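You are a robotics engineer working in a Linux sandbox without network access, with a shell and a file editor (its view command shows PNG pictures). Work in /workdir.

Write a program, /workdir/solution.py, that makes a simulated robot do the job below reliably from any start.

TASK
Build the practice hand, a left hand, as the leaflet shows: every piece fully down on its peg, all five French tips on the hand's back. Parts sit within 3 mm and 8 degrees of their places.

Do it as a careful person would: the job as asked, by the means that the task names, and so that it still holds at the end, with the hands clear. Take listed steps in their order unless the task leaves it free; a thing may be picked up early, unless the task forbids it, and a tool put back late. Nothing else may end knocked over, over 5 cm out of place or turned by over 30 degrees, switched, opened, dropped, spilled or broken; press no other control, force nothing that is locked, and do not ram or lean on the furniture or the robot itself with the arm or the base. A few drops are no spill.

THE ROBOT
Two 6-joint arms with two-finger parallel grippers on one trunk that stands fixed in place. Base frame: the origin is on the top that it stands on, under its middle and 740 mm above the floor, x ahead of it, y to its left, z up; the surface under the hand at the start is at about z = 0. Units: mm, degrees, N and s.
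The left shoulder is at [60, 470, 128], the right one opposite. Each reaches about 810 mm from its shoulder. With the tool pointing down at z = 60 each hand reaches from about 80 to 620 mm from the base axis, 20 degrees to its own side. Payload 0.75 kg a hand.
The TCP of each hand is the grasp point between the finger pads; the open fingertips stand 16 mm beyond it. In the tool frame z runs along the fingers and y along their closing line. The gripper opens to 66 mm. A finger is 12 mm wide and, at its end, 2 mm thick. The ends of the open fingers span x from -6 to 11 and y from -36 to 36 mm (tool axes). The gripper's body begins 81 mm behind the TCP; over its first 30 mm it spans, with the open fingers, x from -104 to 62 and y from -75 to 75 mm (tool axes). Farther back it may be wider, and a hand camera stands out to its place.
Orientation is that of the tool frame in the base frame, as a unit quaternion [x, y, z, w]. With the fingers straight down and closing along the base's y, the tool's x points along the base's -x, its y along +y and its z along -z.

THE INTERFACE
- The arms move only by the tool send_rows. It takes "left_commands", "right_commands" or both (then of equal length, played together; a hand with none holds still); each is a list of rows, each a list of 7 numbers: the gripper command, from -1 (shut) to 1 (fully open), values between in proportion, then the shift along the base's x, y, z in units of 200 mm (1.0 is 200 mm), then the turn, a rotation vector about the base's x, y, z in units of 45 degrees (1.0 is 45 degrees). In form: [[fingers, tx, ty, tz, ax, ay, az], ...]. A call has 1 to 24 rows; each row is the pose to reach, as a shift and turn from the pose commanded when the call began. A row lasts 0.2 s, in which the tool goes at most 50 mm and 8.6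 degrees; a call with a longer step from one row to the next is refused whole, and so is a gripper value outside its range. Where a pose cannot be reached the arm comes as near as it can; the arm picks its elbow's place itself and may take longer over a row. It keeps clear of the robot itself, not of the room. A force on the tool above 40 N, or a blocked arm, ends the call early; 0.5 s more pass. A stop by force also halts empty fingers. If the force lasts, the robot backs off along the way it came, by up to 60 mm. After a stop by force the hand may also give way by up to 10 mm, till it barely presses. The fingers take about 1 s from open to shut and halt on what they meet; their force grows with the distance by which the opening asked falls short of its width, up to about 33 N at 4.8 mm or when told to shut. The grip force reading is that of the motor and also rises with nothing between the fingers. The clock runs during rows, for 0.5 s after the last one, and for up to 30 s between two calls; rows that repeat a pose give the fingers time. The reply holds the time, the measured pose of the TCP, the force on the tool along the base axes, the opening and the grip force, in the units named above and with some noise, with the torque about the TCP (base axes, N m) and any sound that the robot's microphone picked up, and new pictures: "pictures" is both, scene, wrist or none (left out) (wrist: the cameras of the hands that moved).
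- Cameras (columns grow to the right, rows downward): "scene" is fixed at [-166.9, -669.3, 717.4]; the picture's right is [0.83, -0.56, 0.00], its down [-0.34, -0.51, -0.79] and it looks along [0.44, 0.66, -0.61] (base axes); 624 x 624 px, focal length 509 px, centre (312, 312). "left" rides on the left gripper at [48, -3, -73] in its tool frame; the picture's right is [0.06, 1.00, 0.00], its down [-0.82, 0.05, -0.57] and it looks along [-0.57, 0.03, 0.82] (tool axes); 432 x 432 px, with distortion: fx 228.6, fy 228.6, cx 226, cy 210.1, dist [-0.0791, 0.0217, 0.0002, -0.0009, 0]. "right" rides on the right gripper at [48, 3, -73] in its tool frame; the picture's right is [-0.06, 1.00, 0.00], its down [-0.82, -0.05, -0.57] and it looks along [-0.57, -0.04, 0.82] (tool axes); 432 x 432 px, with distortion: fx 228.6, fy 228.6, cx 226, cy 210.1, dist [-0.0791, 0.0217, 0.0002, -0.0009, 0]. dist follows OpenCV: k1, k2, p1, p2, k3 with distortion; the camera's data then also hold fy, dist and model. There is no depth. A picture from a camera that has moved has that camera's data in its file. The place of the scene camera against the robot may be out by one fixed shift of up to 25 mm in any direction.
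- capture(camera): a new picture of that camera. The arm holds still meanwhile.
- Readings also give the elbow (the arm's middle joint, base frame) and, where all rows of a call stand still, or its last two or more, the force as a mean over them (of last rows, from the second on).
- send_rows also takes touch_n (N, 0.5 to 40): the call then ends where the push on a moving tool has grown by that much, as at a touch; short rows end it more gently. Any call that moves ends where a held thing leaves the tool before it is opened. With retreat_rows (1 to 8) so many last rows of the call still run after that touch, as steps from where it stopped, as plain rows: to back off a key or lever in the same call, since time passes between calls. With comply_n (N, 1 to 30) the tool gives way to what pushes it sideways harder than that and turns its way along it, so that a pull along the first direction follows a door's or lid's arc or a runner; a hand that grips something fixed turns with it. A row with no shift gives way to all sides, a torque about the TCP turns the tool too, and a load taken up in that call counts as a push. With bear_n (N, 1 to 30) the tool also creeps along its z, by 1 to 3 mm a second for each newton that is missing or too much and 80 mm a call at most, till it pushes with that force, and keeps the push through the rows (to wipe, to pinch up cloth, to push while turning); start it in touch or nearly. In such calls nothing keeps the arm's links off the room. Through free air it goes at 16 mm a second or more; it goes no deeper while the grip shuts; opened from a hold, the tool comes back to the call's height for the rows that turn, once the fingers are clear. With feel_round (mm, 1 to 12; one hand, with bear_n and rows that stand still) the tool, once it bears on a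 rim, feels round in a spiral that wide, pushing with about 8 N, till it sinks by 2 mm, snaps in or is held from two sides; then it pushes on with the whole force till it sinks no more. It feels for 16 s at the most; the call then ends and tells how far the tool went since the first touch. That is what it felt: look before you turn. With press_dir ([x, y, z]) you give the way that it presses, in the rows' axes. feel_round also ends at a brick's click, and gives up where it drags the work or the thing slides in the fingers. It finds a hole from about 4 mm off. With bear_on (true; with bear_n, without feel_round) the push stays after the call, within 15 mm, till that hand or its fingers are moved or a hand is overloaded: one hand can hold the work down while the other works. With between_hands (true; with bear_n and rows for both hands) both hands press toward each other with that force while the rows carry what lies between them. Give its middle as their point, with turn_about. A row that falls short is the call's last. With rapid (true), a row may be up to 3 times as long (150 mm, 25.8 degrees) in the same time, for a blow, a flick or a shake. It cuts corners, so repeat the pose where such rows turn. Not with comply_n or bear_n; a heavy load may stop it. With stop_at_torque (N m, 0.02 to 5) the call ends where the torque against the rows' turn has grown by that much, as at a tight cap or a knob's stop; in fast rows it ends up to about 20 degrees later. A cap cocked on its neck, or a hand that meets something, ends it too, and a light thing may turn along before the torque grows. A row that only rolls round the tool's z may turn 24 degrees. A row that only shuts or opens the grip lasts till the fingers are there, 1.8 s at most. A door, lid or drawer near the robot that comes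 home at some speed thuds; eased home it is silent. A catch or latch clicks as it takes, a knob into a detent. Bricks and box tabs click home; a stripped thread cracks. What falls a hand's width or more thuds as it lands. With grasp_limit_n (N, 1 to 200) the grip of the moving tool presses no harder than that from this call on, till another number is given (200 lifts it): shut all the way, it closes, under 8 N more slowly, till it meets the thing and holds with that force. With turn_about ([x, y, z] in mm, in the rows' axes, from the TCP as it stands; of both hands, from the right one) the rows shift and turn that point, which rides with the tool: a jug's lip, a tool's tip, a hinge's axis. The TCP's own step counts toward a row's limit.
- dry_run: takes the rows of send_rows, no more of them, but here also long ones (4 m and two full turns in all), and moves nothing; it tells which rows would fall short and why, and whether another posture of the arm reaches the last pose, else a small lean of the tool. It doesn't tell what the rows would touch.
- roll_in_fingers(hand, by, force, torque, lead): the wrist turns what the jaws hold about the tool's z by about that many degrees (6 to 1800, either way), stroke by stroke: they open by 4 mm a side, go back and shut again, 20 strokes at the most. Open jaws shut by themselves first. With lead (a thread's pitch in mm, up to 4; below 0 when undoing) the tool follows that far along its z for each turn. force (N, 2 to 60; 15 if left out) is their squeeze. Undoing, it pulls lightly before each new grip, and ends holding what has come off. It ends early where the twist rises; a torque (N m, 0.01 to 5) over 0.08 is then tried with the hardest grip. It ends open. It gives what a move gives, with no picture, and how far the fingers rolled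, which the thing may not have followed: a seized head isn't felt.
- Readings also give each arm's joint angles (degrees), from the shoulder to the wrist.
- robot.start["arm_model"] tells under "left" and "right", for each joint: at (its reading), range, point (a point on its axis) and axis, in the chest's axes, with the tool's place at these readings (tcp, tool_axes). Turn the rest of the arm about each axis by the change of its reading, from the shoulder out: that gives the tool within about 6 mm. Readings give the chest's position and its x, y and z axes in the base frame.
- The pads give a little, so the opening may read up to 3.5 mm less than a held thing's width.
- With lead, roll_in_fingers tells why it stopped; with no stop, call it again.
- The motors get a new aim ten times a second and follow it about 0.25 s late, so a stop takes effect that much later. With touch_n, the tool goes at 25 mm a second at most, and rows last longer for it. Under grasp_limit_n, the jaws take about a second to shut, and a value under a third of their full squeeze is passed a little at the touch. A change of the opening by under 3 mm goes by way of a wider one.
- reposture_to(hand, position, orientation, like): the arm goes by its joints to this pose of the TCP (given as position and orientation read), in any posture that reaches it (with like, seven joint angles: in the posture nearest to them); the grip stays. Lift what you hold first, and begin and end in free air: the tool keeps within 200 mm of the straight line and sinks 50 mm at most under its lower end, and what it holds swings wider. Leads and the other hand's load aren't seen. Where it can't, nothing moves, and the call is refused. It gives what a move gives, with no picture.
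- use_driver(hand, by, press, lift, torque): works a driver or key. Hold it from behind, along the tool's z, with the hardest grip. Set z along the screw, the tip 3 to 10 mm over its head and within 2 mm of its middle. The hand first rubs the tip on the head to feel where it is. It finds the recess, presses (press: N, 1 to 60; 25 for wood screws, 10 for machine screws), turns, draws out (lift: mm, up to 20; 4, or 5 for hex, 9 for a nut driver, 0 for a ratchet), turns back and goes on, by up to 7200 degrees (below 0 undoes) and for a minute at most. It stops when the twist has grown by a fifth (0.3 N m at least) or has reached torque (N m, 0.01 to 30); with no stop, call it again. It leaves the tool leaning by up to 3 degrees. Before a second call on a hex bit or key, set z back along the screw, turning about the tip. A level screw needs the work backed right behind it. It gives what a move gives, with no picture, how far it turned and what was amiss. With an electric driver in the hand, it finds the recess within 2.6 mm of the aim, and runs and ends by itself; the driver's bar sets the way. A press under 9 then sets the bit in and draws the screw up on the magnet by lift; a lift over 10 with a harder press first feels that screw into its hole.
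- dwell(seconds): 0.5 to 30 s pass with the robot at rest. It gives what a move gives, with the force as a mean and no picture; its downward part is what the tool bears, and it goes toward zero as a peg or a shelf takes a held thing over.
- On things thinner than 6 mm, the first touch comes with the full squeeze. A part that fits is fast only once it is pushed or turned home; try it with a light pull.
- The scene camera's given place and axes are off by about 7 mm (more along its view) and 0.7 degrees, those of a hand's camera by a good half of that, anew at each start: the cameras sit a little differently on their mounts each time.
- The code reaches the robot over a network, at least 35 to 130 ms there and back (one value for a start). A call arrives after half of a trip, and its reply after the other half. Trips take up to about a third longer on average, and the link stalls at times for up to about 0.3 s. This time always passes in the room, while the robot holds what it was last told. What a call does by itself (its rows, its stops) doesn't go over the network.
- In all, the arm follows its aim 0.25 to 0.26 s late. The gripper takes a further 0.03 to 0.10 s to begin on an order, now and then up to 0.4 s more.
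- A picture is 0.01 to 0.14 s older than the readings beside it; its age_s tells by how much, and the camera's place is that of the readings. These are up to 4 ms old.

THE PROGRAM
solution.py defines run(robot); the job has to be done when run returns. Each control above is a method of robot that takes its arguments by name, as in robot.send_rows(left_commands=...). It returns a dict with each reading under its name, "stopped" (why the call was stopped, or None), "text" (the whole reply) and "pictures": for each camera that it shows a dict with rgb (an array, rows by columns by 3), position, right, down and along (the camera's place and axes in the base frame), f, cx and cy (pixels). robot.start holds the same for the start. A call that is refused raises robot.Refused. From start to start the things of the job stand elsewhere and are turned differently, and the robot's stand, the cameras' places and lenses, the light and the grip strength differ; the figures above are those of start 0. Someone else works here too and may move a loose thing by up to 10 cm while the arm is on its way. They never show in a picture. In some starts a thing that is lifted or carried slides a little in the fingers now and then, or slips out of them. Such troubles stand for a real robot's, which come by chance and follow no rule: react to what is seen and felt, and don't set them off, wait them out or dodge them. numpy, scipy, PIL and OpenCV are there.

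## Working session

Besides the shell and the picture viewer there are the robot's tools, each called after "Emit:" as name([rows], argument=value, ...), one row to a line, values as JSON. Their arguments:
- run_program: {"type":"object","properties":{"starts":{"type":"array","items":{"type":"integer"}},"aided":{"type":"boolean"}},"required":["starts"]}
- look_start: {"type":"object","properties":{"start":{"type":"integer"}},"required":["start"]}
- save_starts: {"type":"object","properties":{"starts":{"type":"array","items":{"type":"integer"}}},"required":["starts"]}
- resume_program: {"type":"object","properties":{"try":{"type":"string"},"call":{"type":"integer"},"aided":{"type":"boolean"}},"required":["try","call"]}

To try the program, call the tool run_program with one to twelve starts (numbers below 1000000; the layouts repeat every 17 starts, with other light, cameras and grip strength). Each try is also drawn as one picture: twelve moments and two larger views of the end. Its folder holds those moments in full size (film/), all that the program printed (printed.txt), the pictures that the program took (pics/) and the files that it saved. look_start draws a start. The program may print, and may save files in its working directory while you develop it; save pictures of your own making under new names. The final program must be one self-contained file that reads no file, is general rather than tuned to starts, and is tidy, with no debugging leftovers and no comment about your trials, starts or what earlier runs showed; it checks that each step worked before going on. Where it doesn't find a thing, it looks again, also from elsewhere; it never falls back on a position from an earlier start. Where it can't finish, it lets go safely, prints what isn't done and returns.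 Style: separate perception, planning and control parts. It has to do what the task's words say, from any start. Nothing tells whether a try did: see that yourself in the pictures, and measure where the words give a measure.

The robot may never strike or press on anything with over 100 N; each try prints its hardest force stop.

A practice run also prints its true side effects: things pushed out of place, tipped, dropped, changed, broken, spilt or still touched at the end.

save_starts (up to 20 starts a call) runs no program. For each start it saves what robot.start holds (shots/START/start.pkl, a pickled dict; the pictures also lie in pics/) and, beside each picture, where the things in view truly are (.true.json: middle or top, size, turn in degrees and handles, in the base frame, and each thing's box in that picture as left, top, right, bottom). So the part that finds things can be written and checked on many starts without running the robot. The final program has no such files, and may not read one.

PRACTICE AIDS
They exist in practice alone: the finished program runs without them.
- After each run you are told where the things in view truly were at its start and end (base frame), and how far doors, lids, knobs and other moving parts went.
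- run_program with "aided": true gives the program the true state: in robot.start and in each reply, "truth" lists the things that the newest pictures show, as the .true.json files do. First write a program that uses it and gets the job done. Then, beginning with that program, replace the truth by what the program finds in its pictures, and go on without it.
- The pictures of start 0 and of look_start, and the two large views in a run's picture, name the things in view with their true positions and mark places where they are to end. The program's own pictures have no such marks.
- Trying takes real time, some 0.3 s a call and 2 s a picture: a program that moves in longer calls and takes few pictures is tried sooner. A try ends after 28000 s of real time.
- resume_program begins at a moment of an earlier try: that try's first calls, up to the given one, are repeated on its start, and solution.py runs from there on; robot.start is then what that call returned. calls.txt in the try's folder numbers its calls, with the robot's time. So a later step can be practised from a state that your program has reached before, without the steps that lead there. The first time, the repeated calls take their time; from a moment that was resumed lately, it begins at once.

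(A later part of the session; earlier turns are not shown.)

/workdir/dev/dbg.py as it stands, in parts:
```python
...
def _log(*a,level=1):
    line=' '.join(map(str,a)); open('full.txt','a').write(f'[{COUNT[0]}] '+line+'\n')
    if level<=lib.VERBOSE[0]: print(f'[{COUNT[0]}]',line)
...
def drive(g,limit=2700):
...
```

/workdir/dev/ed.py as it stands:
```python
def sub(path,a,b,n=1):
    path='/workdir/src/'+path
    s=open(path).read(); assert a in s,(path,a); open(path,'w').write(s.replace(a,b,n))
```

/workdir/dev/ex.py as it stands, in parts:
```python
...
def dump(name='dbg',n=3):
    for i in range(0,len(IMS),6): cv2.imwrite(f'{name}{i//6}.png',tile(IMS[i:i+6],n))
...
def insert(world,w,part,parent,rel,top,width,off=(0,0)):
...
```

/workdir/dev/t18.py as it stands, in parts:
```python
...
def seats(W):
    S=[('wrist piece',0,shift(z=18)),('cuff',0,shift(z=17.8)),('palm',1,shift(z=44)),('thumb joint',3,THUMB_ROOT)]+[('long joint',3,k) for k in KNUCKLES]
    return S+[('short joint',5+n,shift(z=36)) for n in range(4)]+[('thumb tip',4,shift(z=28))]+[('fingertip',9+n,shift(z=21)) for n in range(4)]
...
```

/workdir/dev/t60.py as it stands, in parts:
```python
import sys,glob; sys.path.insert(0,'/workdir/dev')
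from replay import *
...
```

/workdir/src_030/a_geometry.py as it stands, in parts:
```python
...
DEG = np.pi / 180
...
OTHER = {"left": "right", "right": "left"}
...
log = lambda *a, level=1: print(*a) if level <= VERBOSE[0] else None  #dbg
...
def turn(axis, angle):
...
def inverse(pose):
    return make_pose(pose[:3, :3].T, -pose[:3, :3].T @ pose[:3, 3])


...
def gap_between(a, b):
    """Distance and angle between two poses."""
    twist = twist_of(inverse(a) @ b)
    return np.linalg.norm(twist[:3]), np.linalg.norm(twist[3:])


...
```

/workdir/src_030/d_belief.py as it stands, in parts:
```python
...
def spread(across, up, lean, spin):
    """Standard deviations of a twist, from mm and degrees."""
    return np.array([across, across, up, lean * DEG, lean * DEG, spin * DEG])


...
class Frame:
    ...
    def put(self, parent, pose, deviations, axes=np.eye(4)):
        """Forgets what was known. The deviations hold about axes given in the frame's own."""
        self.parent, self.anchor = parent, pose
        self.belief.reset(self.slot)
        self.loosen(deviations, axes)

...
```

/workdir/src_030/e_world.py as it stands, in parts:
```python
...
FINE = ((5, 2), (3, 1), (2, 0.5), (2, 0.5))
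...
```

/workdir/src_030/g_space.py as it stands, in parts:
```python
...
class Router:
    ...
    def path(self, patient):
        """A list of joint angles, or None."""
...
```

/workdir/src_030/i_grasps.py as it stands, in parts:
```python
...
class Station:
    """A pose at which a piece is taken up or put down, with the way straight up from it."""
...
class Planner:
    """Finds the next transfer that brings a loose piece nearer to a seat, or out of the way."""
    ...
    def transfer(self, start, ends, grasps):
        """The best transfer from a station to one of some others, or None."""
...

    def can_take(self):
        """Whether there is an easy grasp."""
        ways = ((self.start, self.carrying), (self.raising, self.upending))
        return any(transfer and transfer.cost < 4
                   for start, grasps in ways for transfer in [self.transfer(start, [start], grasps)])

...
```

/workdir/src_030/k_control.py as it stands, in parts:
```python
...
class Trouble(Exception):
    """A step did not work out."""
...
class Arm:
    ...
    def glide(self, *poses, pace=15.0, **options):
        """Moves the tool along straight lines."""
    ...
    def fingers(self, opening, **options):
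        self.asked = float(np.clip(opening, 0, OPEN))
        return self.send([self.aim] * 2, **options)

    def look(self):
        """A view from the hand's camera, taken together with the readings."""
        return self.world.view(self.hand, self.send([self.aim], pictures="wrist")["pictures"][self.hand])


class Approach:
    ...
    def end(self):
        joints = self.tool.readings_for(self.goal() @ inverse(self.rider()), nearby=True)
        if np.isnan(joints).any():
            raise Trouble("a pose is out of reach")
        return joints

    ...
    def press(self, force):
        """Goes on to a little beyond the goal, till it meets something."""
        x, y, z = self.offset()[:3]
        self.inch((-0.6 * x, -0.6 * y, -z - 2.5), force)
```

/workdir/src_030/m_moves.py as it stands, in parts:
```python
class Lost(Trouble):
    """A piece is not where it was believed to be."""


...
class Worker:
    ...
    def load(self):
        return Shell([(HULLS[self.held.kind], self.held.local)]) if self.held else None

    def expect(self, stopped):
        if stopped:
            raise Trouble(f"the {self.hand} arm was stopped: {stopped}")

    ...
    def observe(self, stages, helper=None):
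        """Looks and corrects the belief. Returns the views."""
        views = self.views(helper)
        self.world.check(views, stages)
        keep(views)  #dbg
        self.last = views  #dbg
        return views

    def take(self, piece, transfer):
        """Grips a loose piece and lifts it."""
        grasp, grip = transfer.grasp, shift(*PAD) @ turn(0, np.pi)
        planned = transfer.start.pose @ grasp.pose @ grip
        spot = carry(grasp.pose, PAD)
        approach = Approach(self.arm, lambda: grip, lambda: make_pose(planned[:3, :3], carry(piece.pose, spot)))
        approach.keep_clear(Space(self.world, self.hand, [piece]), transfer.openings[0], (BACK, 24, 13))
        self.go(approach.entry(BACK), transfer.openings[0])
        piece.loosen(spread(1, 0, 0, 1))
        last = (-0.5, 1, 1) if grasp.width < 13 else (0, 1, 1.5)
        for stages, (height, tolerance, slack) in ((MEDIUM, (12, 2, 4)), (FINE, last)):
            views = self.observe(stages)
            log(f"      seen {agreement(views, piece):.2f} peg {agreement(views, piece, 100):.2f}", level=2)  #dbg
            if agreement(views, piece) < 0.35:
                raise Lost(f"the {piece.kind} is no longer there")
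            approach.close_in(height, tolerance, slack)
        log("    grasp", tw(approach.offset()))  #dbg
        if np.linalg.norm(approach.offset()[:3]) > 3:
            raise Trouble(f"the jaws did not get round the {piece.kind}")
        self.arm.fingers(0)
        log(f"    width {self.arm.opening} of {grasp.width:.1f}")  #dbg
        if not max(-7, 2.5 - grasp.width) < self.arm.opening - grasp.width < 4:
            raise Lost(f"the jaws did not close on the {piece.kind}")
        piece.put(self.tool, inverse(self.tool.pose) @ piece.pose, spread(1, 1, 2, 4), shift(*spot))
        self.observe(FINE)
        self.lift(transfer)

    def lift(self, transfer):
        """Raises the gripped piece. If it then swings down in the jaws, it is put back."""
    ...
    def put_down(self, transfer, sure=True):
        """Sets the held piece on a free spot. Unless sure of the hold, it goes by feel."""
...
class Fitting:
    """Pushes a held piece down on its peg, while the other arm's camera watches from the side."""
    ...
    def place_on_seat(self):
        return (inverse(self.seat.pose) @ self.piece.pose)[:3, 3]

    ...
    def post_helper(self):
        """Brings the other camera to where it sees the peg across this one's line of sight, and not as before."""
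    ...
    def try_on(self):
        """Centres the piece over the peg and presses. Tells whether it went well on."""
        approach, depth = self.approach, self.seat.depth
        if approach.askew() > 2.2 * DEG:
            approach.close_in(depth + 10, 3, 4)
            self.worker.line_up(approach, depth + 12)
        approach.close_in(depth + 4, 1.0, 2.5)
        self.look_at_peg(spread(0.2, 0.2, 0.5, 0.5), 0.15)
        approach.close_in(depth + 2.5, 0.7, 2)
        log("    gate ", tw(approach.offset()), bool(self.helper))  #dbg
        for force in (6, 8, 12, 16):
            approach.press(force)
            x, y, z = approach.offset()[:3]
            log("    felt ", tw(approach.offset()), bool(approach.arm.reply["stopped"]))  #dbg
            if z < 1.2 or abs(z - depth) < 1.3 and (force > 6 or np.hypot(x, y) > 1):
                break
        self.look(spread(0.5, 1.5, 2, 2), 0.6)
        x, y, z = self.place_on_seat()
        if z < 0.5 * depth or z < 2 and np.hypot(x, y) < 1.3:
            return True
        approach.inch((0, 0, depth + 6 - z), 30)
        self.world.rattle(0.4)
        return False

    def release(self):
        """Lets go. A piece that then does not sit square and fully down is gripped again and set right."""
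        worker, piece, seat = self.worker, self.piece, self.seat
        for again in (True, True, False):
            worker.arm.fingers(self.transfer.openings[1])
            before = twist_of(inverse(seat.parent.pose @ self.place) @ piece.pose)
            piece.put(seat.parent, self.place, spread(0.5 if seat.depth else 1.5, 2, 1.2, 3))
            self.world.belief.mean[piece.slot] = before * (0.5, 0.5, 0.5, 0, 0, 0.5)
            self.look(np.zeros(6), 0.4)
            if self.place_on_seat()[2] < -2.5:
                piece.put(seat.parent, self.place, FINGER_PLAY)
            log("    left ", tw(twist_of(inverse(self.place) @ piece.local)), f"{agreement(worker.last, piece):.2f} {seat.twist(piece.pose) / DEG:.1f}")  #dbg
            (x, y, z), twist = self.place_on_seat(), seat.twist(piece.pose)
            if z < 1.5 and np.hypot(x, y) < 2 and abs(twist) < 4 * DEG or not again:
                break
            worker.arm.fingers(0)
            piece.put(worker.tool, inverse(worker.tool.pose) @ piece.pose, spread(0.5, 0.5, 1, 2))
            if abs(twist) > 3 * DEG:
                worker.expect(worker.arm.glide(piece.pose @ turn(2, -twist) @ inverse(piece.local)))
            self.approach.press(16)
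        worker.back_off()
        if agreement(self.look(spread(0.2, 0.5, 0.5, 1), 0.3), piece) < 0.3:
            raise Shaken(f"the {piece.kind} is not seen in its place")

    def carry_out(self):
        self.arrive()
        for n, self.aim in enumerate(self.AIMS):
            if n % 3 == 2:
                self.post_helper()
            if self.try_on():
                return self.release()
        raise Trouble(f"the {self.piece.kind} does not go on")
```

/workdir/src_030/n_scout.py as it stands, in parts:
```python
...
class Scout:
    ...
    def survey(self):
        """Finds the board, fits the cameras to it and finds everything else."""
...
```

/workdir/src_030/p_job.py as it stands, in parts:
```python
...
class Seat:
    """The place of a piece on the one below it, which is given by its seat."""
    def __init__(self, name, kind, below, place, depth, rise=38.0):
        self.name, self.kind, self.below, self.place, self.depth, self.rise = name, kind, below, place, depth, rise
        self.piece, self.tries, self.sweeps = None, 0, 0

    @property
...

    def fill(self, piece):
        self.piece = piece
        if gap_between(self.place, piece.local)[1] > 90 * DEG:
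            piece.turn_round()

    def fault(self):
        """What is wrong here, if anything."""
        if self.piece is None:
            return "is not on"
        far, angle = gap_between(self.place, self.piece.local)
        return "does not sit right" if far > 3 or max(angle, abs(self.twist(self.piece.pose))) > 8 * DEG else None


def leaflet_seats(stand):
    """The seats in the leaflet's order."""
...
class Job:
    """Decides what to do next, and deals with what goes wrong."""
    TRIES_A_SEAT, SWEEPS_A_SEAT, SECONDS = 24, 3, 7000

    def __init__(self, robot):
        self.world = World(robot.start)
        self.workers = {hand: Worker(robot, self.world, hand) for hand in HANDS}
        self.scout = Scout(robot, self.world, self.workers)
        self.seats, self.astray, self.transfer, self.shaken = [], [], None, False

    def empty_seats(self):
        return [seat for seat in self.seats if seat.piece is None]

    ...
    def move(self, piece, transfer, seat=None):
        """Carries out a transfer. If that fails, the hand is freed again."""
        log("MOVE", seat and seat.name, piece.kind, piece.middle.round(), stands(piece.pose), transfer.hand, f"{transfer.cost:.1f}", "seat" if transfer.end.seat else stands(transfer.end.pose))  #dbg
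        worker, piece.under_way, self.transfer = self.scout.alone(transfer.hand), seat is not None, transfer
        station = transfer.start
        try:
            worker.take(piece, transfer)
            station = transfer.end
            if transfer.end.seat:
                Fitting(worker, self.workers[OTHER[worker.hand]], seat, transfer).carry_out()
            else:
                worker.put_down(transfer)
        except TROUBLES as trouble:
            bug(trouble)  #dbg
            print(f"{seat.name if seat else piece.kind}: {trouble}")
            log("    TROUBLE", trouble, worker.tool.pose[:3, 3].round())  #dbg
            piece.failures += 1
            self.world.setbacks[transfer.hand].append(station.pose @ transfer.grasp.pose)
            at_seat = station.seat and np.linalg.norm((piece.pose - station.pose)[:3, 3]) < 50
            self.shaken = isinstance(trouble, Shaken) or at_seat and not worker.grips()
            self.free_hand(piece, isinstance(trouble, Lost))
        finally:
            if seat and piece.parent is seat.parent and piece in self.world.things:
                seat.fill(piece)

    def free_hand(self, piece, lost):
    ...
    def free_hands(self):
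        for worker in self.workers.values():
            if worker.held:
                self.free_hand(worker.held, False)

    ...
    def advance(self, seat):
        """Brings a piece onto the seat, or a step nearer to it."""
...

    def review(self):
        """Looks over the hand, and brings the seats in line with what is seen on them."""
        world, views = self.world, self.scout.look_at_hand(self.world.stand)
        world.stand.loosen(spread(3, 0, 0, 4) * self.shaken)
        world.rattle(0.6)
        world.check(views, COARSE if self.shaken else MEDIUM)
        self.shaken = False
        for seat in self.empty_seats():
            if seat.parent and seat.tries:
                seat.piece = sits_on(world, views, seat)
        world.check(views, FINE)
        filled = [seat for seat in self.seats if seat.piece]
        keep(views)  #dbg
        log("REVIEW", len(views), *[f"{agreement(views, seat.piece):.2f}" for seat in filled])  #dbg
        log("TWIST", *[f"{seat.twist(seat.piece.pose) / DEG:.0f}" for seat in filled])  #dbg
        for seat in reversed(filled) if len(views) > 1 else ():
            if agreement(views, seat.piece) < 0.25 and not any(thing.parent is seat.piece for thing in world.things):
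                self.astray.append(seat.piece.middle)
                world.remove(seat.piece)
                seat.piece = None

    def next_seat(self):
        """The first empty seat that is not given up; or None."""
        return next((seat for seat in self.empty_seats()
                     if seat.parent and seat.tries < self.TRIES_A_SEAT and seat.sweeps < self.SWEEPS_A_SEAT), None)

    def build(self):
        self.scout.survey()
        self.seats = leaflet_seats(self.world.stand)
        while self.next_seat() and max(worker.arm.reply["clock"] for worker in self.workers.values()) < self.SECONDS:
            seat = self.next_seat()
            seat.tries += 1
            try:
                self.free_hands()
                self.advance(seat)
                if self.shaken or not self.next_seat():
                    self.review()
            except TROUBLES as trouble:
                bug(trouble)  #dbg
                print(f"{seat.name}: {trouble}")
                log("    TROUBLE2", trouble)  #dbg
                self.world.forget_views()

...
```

```bash
cd /workdir; cat > /tmp/e2.py <<'EOF'
import sys; sys.path.insert(0,'/workdir/dev')
from ed import sub
sub('m_moves.py','''    def take(self, piece, transfer):
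        """Grips a loose piece and lifts it."""
''','''    def grip(self, piece, transfer):
        """Brings the jaws round a piece and shuts them."""
''')
sub('m_moves.py','''        self.observe(FINE)
        self.lift(transfer)

''','''        self.observe(FINE)

''')
sub('m_moves.py','''            (x, y, z), twist = self.place_on_seat(), seat.twist(piece.pose)
            if z < 1.5 and np.hypot(x, y) < 2 and abs(twist) < 4 * DEG or not again:
                break
            worker.arm.fingers(0)
            piece.put(worker.tool, inverse(worker.tool.pose) @ piece.pose, spread(0.5, 0.5, 1, 2))
            if abs(twist) > 3 * DEG:
                worker.expect(worker.arm.glide(piece.pose @ turn(2, -twist) @ inverse(piece.local)))
            self.approach.press(16)
''','''            x, y, z = self.place_on_seat()
            if z < 1.5 and np.hypot(x, y) < 2 and abs(seat.twist(piece.pose)) < SQUARE or not again:
                break
            worker.arm.fingers(0)
            piece.put(worker.tool, inverse(worker.tool.pose) @ piece.pose, spread(0.5, 0.5, 1, 2))
            self.set_right()
''')
sub('m_moves.py','''    def release(self):
''','''    def set_right(self):
        """Turns the piece square on its peg and presses it down."""
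        piece, twist = self.piece, self.seat.twist(self.piece.pose)
        log(f"    turn {twist / DEG:.1f}")  #dbg
        if abs(twist) > SQUARE / 2:
            self.worker.expect(self.worker.arm.glide(piece.pose @ turn(2, -twist) @ inverse(piece.local)))
        self.approach.press(16)

    def release(self):
''')
sub('m_moves.py','''        raise Trouble(f"the {self.piece.kind} does not go on")
''','''        raise Trouble(f"the {self.piece.kind} does not go on")

    def straighten(self):
        """For a piece that was gripped where it sits. Those below it turn along as far as their pegs make them."""
        self.post_helper()
        self.look(np.zeros(6), 0.4)
        self.set_right()
        self.release()
''')
sub('m_moves.py','''class Lost(Trouble):''','''SQUARE = 4 * DEG


class Lost(Trouble):''')
sub('i_grasps.py','''    def can_take(self):
''','''    def in_place(self, seat):
        """A transfer that leaves the piece on the seat that it has; or None."""
        station = Station(self.start.pose, seat.rise, seat=True)
        return self.transfer(station, [station], self.upright)

    def can_take(self):
''')
sub('p_job.py','''        station = transfer.start
        try:
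            worker.take(piece, transfer)
            station = transfer.end
            if transfer.end.seat:
                Fitting(worker, self.workers[OTHER[worker.hand]], seat, transfer).carry_out()
            else:
                worker.put_down(transfer)
''','''        other, station = self.workers[OTHER[worker.hand]], transfer.start
        try:
            worker.grip(piece, transfer)
            if not station.seat:
                worker.lift(transfer)
            station = transfer.end
            if transfer.start.seat:
                Fitting(worker, other, seat, transfer).straighten()
            elif transfer.end.seat:
                Fitting(worker, other, seat, transfer).carry_out()
            else:
                worker.put_down(transfer)
''')
EOF
python /tmp/e2.py; head -8 src/m_moves.py; tail -5 src/k_control.py; sed -n 1,217p src/g_space.py
```

```text
SQUARE = 4 * DEG


class Lost(Trouble):
    """A piece is not where it was believed to be."""


class Shaken(Trouble):
        """Goes on to a little beyond the goal, till it meets something."""
        x, y, z = self.offset()[:3]
        self.inch((-0.6 * x, -0.6 * y, -z - 2.5), force)


# ================================================================================= planning: space

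JOINT_RANGE = np.array([(-170, 170), (-100, 66), (20, 173), (-170, 170), (14, 122), (-170, 170)]) * DEG
WALLS = np.array([375.0, 595.0])
CRUISE = 65.0
DICE = np.random.default_rng(0)
LEVERS = np.array([500, 450, 400, 170, 200, 110])
GRIPPER_BODY = [Solid(box((-35, 29), (-77, 77), (-116, -80))), Solid(box((0, 63), (-25, 25), (-125, -79))),
                Solid(np.vstack([box((-106, 0), (-28, 28), (-135, -88)), box((-60, 0), (-28, 28), (-80,))])),
                Solid(box((-45, 45), (-42, 42), (-235, -110)))]


def facing(yaw, tilt):
    """Fingers down, then swung by the tilt toward the yaw's direction; the camera is on the low side."""
    return turn(2, yaw) @ turn(1, np.pi - tilt)


def in_range(joints, limits=JOINT_RANGE):
    return np.all((limits[:, 0] < joints) & (joints < limits[:, 1]), -1)


def rod(start, end, radius):
    """Balls (x, y, z, radius) along a line."""
    count = int(np.linalg.norm(np.subtract(end, start)) / (0.5 * radius)) + 2
    return np.c_[np.linspace(start, end, count), np.full(count, radius)]


class Shell:
    """Convex solids at poses, joined for quick distances."""

    def __init__(self, placed):
        planes = [solid.planes @ inverse(pose) for solid, pose in placed]
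        self.planes, self.starts = np.float32(np.vstack(planes)), np.cumsum([0] + [len(group) for group in planes[:-1]])
        self.points = np.vstack([carry(pose, solid.points) for solid, pose in placed])
        self.middle = (self.points.min(0) + self.points.max(0)) / 2
        self.radius = np.linalg.norm(self.points - self.middle, axis=1).max()

    def distance(self, pose, balls, cap=60.0):
        local = (balls[:, :3] - pose[:3, 3]) @ pose[:3, :3]
        near = np.linalg.norm(local - self.middle, axis=1) - balls[:, 3] < self.radius + cap
        if not near.any():
            return cap
        heights = self.planes[:, :3] @ np.float32(local[near].T) + self.planes[:, 3:]
        return min(float((np.maximum.reduceat(heights, self.starts).min(0) - balls[near, 3]).min()), cap)


BODY_SHELL = Shell([(solid, np.eye(4)) for solid in GRIPPER_BODY])
BODY_CLOUD = skin_points(GRIPPER_BODY, 25)


@functools.lru_cache(64)
def jaw_shell(opening):
    return Shell([(solid, shift(y=side * opening / 2)) for side, solids in JAWS.items() for solid in solids])


def arm_balls(hand, joints):
    frames = joint_frames(hand, joints)
    shoulder, elbow, wrist = (frames[n][:3, 3] for n in (1, 2, 4))
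    crook = carry(frames[1], (0, 0, UPPER_ARM[2]))
    return np.vstack([rod(shoulder, crook, 38), rod(crook, elbow, 50), rod(elbow, wrist, 42)])


def fixture_balls(board, leaflet):
    """The mast, the arms' feet, the board's studs and the leaflet, which leans behind the board."""
    ring = oval(1, 1, 0, power=2, count=16)
    balls = [np.c_[ring * 30 + (0, 0, z), np.full(16, 14)] for z in (8, 24, 40)]
    balls += [rod((0, 0, 50), (-5, 0, 100), 36), rod((-5, 0, 100), (-170, 0, 470), 28)]
    for hand in HANDS:
        foot = SHOULDER[hand] * (1, 1, 0)
        balls += [np.c_[oval(a, a, z, power=2, count=32) + foot, np.full(32, 15)]
                  for a, z in ((97, 5), (57, 25), (57, 46), (57, 67))]
        balls += [rod(foot + (0, 0, 100), foot + (0, 0, 125), 62), rod(foot + (-70, 0, 20), foot + (-170, 0, 20), 65)]
    sheet = carry(leaflet @ SHEET, box((7,), np.linspace(-203, 203, 28), np.linspace(0, 298, 21)))
    balls += [rod(*carry(leaflet @ SHEET, box((4,), (y,), (0, 300))), 9) for y in (-209, 209)]
    studs = np.array(STUDS)
    return np.vstack(balls + [np.c_[sheet, np.full(len(sheet), 12)], np.c_[carry(board, studs[:, :3]), studs[:, 3]]])


class Space:
    """The room as one arm meets it at present."""
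    BODY_MARGIN, ARM_MARGIN = 3.0, 8.0

    def __init__(self, world, hand, without=(), parked=False, coming=()):
        """Parked: the other arm will have gone out of the way. Coming: seats that count as filled."""
        self.hand, self.tool, self.board = hand, world.tools[hand], world.board.pose
        self.setbacks, present = world.setbacks[hand], self.tool.stance.joints
        self.limits = np.c_[np.minimum(JOINT_RANGE[:, 0], present - DEG), np.maximum(JOINT_RANGE[:, 1], present + DEG)]
        leaflets = [self.board @ shift(175, y) for y in (-90, 90)] if world.leaflet is None else [world.leaflet]
        balls = [fixture_balls(self.board, leaflet) for leaflet in leaflets] + [world.clutter]
        things = [thing for thing in world.things
                  if thing.kind != "board" and thing not in without and thing.parent is not self.tool]
        for thing in [*things, *coming]:
            cloud = CLOUDS[thing.kind]
            balls.append(np.c_[carry(thing.pose, cloud), np.full(len(cloud), 0.5)])
        for other in world.tools.values():
            if other is not self.tool and not parked:
                grip = carry(other.pose, np.vstack([BODY_CLOUD, jaw_shell(round(other.stance.opening)).points]))
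                balls.append(np.c_[grip, np.full(len(grip), 25)])
                balls.append(arm_balls(other.hand, other.stance.joints) + (0, 0, 0, 15))
        self.balls = np.vstack(balls)
        far = np.linalg.norm(self.balls[:, :2] - SHOULDER[hand][:2], axis=1) > 260
        self.tall = thinned(self.balls[far & (self.balls[:, 2] > 50)], 18)

    def floor(self, points):
        return floor_under(self.board, points, 4)

    def walls(self, points):
        return (WALLS - carry(inverse(self.board), points)[:, :2]).min(1)

    def shell_room(self, shell, pose):
        points = carry(pose, shell.points)
        heights = points[:, 2] - self.floor(points)
        return min(shell.distance(pose, self.balls), heights.min(), self.walls(points).min())

    def room(self, joints, opening, load=None):
        """How far the arm, its gripper and the shell that it holds stay from everything."""
        if not in_range(joints, self.limits):
            return -100.0
        pose, arm = self.tool.pose_at(joints), arm_balls(self.hand, joints)
        gaps = [self.shell_room(jaw_shell(round(opening)), pose), self.shell_room(BODY_SHELL, pose) - self.BODY_MARGIN,
                (cdist(arm[:, :3], self.tall[:, :3]) - arm[:, 3:] - self.tall[:, 3]).min() - self.ARM_MARGIN,
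                (self.walls(arm[:, :3]) - arm[:, 3]).min()]
        return min(gaps + ([self.shell_room(load, pose)] if load else []))

    def sweep(self, start, end, step=14.0):
        """Joint angles along the straight line in joint space."""
        count = int(np.ceil(abs(end - start) @ LEVERS / step * 0.6)) + 1
        return np.linspace(start, end, count + 1)[1:]

    def paced(self, start, path, opening, load):
        """Cuts a path into steps, which are the shorter the tighter the way is."""
        steps = []
        for a, b in zip([start] + path, path):
            fine = np.vstack([a, self.sweep(a, b, 7)])
            rooms = np.array([self.room(joints, opening, load) for joints in fine])
            tips = np.array([self.tool.pose_at(joints)[:3, 3] for joints in fine])
            lengths = np.maximum(np.linalg.norm(np.diff(tips, axis=0), axis=1), 110 * abs(np.diff(fine, axis=0)).max(1))
            rows = np.r_[0, np.cumsum(lengths / np.clip(1.2 * np.minimum(rooms[1:], rooms[:-1]), 7, 34) + 1e-9)]
            shares = np.interp(np.linspace(0, rows[-1], int(rows[-1]) + 2)[1:], rows, np.linspace(0, 1, len(fine)))
            steps += [a + share * (b - a) for share in shares] + [b] * int(rooms[-1] < 30)
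        return steps


class Router:
    """Finds a free path between two postures. Near its ends it may be as tight and as low as they are."""

    def __init__(self, space, start, end, opening, load):
        self.space, self.tool, self.opening, self.load = space, space.tool, opening, load
        self.start, self.end, self.known, self.margin, self.widening = tuple(start), tuple(end), {}, 0.0, 0.0
        self.ends = [(self.tool.pose_at(joints), space.room(joints, opening, load)) for joints in (start, end)]
        self.underside = np.vstack([shell.points for shell in (jaw_shell(round(opening)), BODY_SHELL, load) if shell])

    def height(self, pose):
        return (self.underside @ pose[2, :3]).min() + pose[2, 3]

    def free(self, a, b):
        if (a, b) not in self.known:
            path = self.space.sweep(np.array(a), np.array(b))
            self.known[a, b] = all(map(self.roomy, itertools.chain(path[::-8], path)))
        return self.known[a, b]

    def roomy(self, joints):
        pose = self.tool.pose_at(joints)
        ways = [(pose[:3, 3] - at[:3, 3], at, room) for at, room in self.ends]
        lowest = min([CRUISE] + [self.height(at) - 3 + 2 * self.widening * np.hypot(*way[:2]) for way, at, _ in ways])
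        need = min([self.margin] + [max(room, room * (1 - far / 30) if room < 0 else 0) - 1.5 + self.widening * far
                                    for way, _, room in ways for far in [np.linalg.norm(way)]])
        return self.height(pose) > lowest and self.space.room(joints, self.opening, self.load) > need

    def plain_ways(self):
        """Straight, over the middle, or up from either end."""
        yield []
        for rise in (40, 90, 160):
            yield [self.tool.readings_for(shift(z=rise) @ self.tool.pose_at(np.add(self.start, self.end) / 2))]
        exits = (*itertools.product((30, 70, 130), (0, 40)), (10, 80), (80, 80))
        outs, ins = ([self.tool.readings_for(shift(z=rise) @ pose @ shift(z=-back)) for rise, back in exits]
                     for pose, _ in self.ends)
        yield from ([via] for via in outs + ins)
        yield from ([a, b] for a, b in itertools.product(outs, ins))

    def grown_way(self, tries):
        """Grows a tree of free steps from each end till the two see each other."""
        trees = [{self.start: [self.start]}, {self.end: [self.end]}]
        for n in range(tries):
            own, other = trees[n % 2], trees[1 - n % 2]
            base = list(own)[int(len(own) * DICE.random() ** 0.5)]
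            node = tuple(base + (DICE.normal(size=6) - (0, 0.5, 0, 0, 0, 0)) * DICE.uniform(8, 70) / LEVERS)
            if self.free(base, node):
                own[node] = own[base] + [node]
                nearest = min(other, key=lambda joints: np.linalg.norm(np.subtract(joints, node) * LEVERS))
                if self.free(node, nearest):
                    return self.shortened((own[node] + other[nearest][::-1])[::-1 if n % 2 else 1])
        return None

    def shortened(self, stops):
        if len(stops) == 1:
            return []
        far = next((n for n in range(len(stops) - 1, 1, -1) if self.free(stops[0], stops[n])), 1)
        return [np.array(stops[far])] + self.shortened(stops[far:])

    def path(self, patient):
        """A list of joint angles, or None."""
        if self.ends[1][1] < -5:
            return None
        for tries in (0, 700)[:1 + patient]:
            for self.margin, self.widening in ((22, 0.15), (14, 0.07), (10, 0.03)):
                self.known = {}
                for vias in filter(lambda vias: all(map(in_range, vias)), () if tries else self.plain_ways()):
                    stops = [self.start, *map(tuple, vias), self.end]
                    if all(map(self.free, stops, stops[1:])):
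                        return [np.array(stop) for stop in stops[1:]]
                path = self.grown_way(tries)
                if path:
                    return path
        return None
```

```bash
cd /workdir; cat > /tmp/e3.py <<'EOF'
import sys; sys.path.insert(0,'/workdir/dev')
from ed import sub
sub('m_moves.py','''SQUARE = 4 * DEG


class Lost''','''# =============================================================================== control: handling

SQUARE = 4 * DEG


class Lost''')
sub('p_job.py','''        self.piece, self.tries, self.sweeps = None, 0, 0
''','''        self.piece, self.tries, self.sweeps, self.turns = None, 0, 0, 0
''')
sub('p_job.py','''    def fill(self, piece):
        self.piece = piece
        if gap_between(self.place, piece.local)[1] > 90 * DEG:
''','''    def misturn(self):
        return abs(self.twist(self.piece.pose))

    def fill(self, piece):
        self.piece = piece
        if piece and gap_between(self.place, piece.local)[1] > 90 * DEG:
''')
sub('p_job.py','''max(angle, abs(self.twist(self.piece.pose))) > 8 * DEG''','''max(angle, self.misturn()) > 8 * DEG''')
sub('p_job.py','''            if seat and piece.parent is seat.parent and piece in self.world.things:
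                seat.fill(piece)
''','''            if seat:
                seat.fill(piece if piece.parent is seat.parent and piece in self.world.things else None)
''')
sub('p_job.py','''    TRIES_A_SEAT, SWEEPS_A_SEAT, SECONDS = 24, 3, 7000
''','''    TRIES_A_SEAT, SWEEPS_A_SEAT, TURNS_A_SEAT, SECONDS = 24, 3, 2, 7000
''')
sub('p_job.py','''    def review(self):
''','''    def straighten(self, seat):
        """Turns a tip square where it sits, if it can."""
        seat.turns += 1
        transfer = Planner(self.world, seat.piece).in_place(seat)
        log("STRAIGHTEN", seat.name, f"{seat.twist(seat.piece.pose) / DEG:.1f}", bool(transfer))  #dbg
        if transfer:
            self.move(seat.piece, transfer, seat)

    def review(self):
''')
sub('p_job.py','''    def build(self):
        self.scout.survey()
        self.seats = leaflet_seats(self.world.stand)
        while self.next_seat() and max(worker.arm.reply["clock"] for worker in self.workers.values()) < self.SECONDS:
            seat = self.next_seat()
            seat.tries += 1
            try:
                self.free_hands()
                self.advance(seat)
''','''    def twisted_seat(self):
        """The seat of the tip that the play of its finger's pegs has left most twisted, if that matters; or None."""
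        tips = [seat for seat in self.seats
                if seat.piece and seat.kind.endswith("tip") and seat.turns < self.TURNS_A_SEAT]
        return max((seat for seat in tips if seat.misturn() > SQUARE), key=Seat.misturn, default=None)

    def build(self):
        self.scout.survey()
        self.seats = leaflet_seats(self.world.stand)
        while max(worker.arm.reply["clock"] for worker in self.workers.values()) < self.SECONDS:
            seat = self.next_seat() or self.twisted_seat()
            if seat is None:
                break
            seat.tries += 1
            try:
                self.free_hands()
                if seat.piece:
                    self.straighten(seat)
                else:
                    self.advance(seat)
''')
EOF
python /tmp/e3.py; bash dev/mk.sh; grep -n "^# ====" src/*.py | cut -c1-140
cat >> dev/dbg.py <<'EOF'

def twist_test(count=3):
    """practice only: twists some tips on purpose, so that the straightening has work; logs true turns at each review"""
    rng=np.random.default_rng(int(re.findall(r'\d+',os.getcwd())[-1])); todo=list(rng.permutation(5)[:count]); twisted=Job.twisted_seat; twist=Seat.twist; straighten=Job.straighten; review=Job.review
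    Seat.twist=lambda s,pose: twist(s,pose)-getattr(s,'bias',0)
    def twisted2(self):
        if todo and not self.empty_seats():
            seat=self.seats[12+todo.pop()]; seat.bias=rng.choice([-8,8])*DEG; seat.turns-=1; _log('ONPURPOSE',seat.name,round(seat.bias/DEG),level=3); return seat
        return twisted(self)
    def straighten2(self,seat):
        pickle.dump((self.scout.robot,self),open(f'str{self.scout.robot.n}.pkl','wb'))
        try: straighten(self,seat)
        finally: seat.bias=0
    def review2(self):
        review(self); T=self.scout.robot.truth or []
        for k in ('long finger joint','short finger joint','fingertip','thumb joint','thumb tip'):
            ts=sorted((t for t in T if t['name']==k and t['centre'][2]>100),key=lambda t:-t['centre'][1])
            if ts: _log('TRUE',k,*[f"{(t['yaw']+180)%180-90:.0f}" for t in ts],level=3)
    Job.twisted_seat=twisted2; Job.straighten=straighten2; Job.review=review2
EOF
cat > solution.py <<'EOF'
import sys; sys.path.insert(0,'/workdir/dev')
from dbg import *
twist_test(2)
drive(globals(),3300)
EOF
cat > dev/t61.py <<'EOF'
import sys,glob; sys.path.insert(0,'/workdir/dev')
from replay import *
for r in sorted(glob.glob('/workdir/runs/028*')):
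    spy,job=pickle.load(open(r+'/end.pkl','rb')); out=[]
    for s in job.seats[12:]:
        if s.piece:
            t=Planner(job.world,s.piece).in_place(s)
            out.append(f'{t.hand[0]}{t.cost:.1f}/{t.openings[0]}' if t else 'none')
    print(r[-3:],out)
EOF
python dev/t61.py
```

```text
src/a_geometry.py:17:# ======================================================================================== geometry
src/b_models.py:1:# ========================================================================================== models
src/c_tracing.py:1:# ============================================================================ perception: pictures
src/d_belief.py:1:# ============================================================================== perception: belief
src/f_finding.py:1:# ============================================================================= perception: finding
src/g_space.py:1:# ================================================================================= planning: space
src/i_grasps.py:1:# ================================================================================ planning: grasps
src/k_control.py:1:# ========================================================================================= control
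src/m_moves.py:1:# =============================================================================== control: handling
src/p_job.py:1:# ========================================================================================= the job
102 []
103 ['l0.6/38', 'l0.5/38', 'l0.7/38', 'r0.8/38']
106 ['r1.0/42', 'l0.8/38', 'l1.0/38', 'r1.0/38', 'r1.1/38']
107 ['r0.9/42', 'l0.3/38', 'r0.5/38', 'l0.3/38', 'r0.6/38']
109 ['r0.9/42', 'l0.5/38', 'r0.6/38', 'l0.6/38', 'r0.4/38']
110 ['r1.0/42', 'l0.7/38', 'l0.9/38', 'l1.1/38', 'r0.9/38']
111 ['r0.8/42', 'l0.6/38', 'l0.6/38', 'r0.6/38', 'r0.4/38']
112 ['l0.3/38', 'r0.4/38', 'l0.6/38', 'r0.4/38']
113 ['r0.8/42', 'l0.5/38', 'l0.4/38', 'r0.5/38', 'l0.5/38']
114 ['r0.7/42', 'r0.6/38', 'r0.4/38', 'r0.5/38', 'r0.4/38']
115 ['r1.0/42', 'l0.7/38', 'l1.0/38', 'r1.0/38', 'r1.1/38']
118 ['r1.0/42', 'l0.8/38', 'l0.9/38', 'r0.8/38', 'r1.1/38']
```

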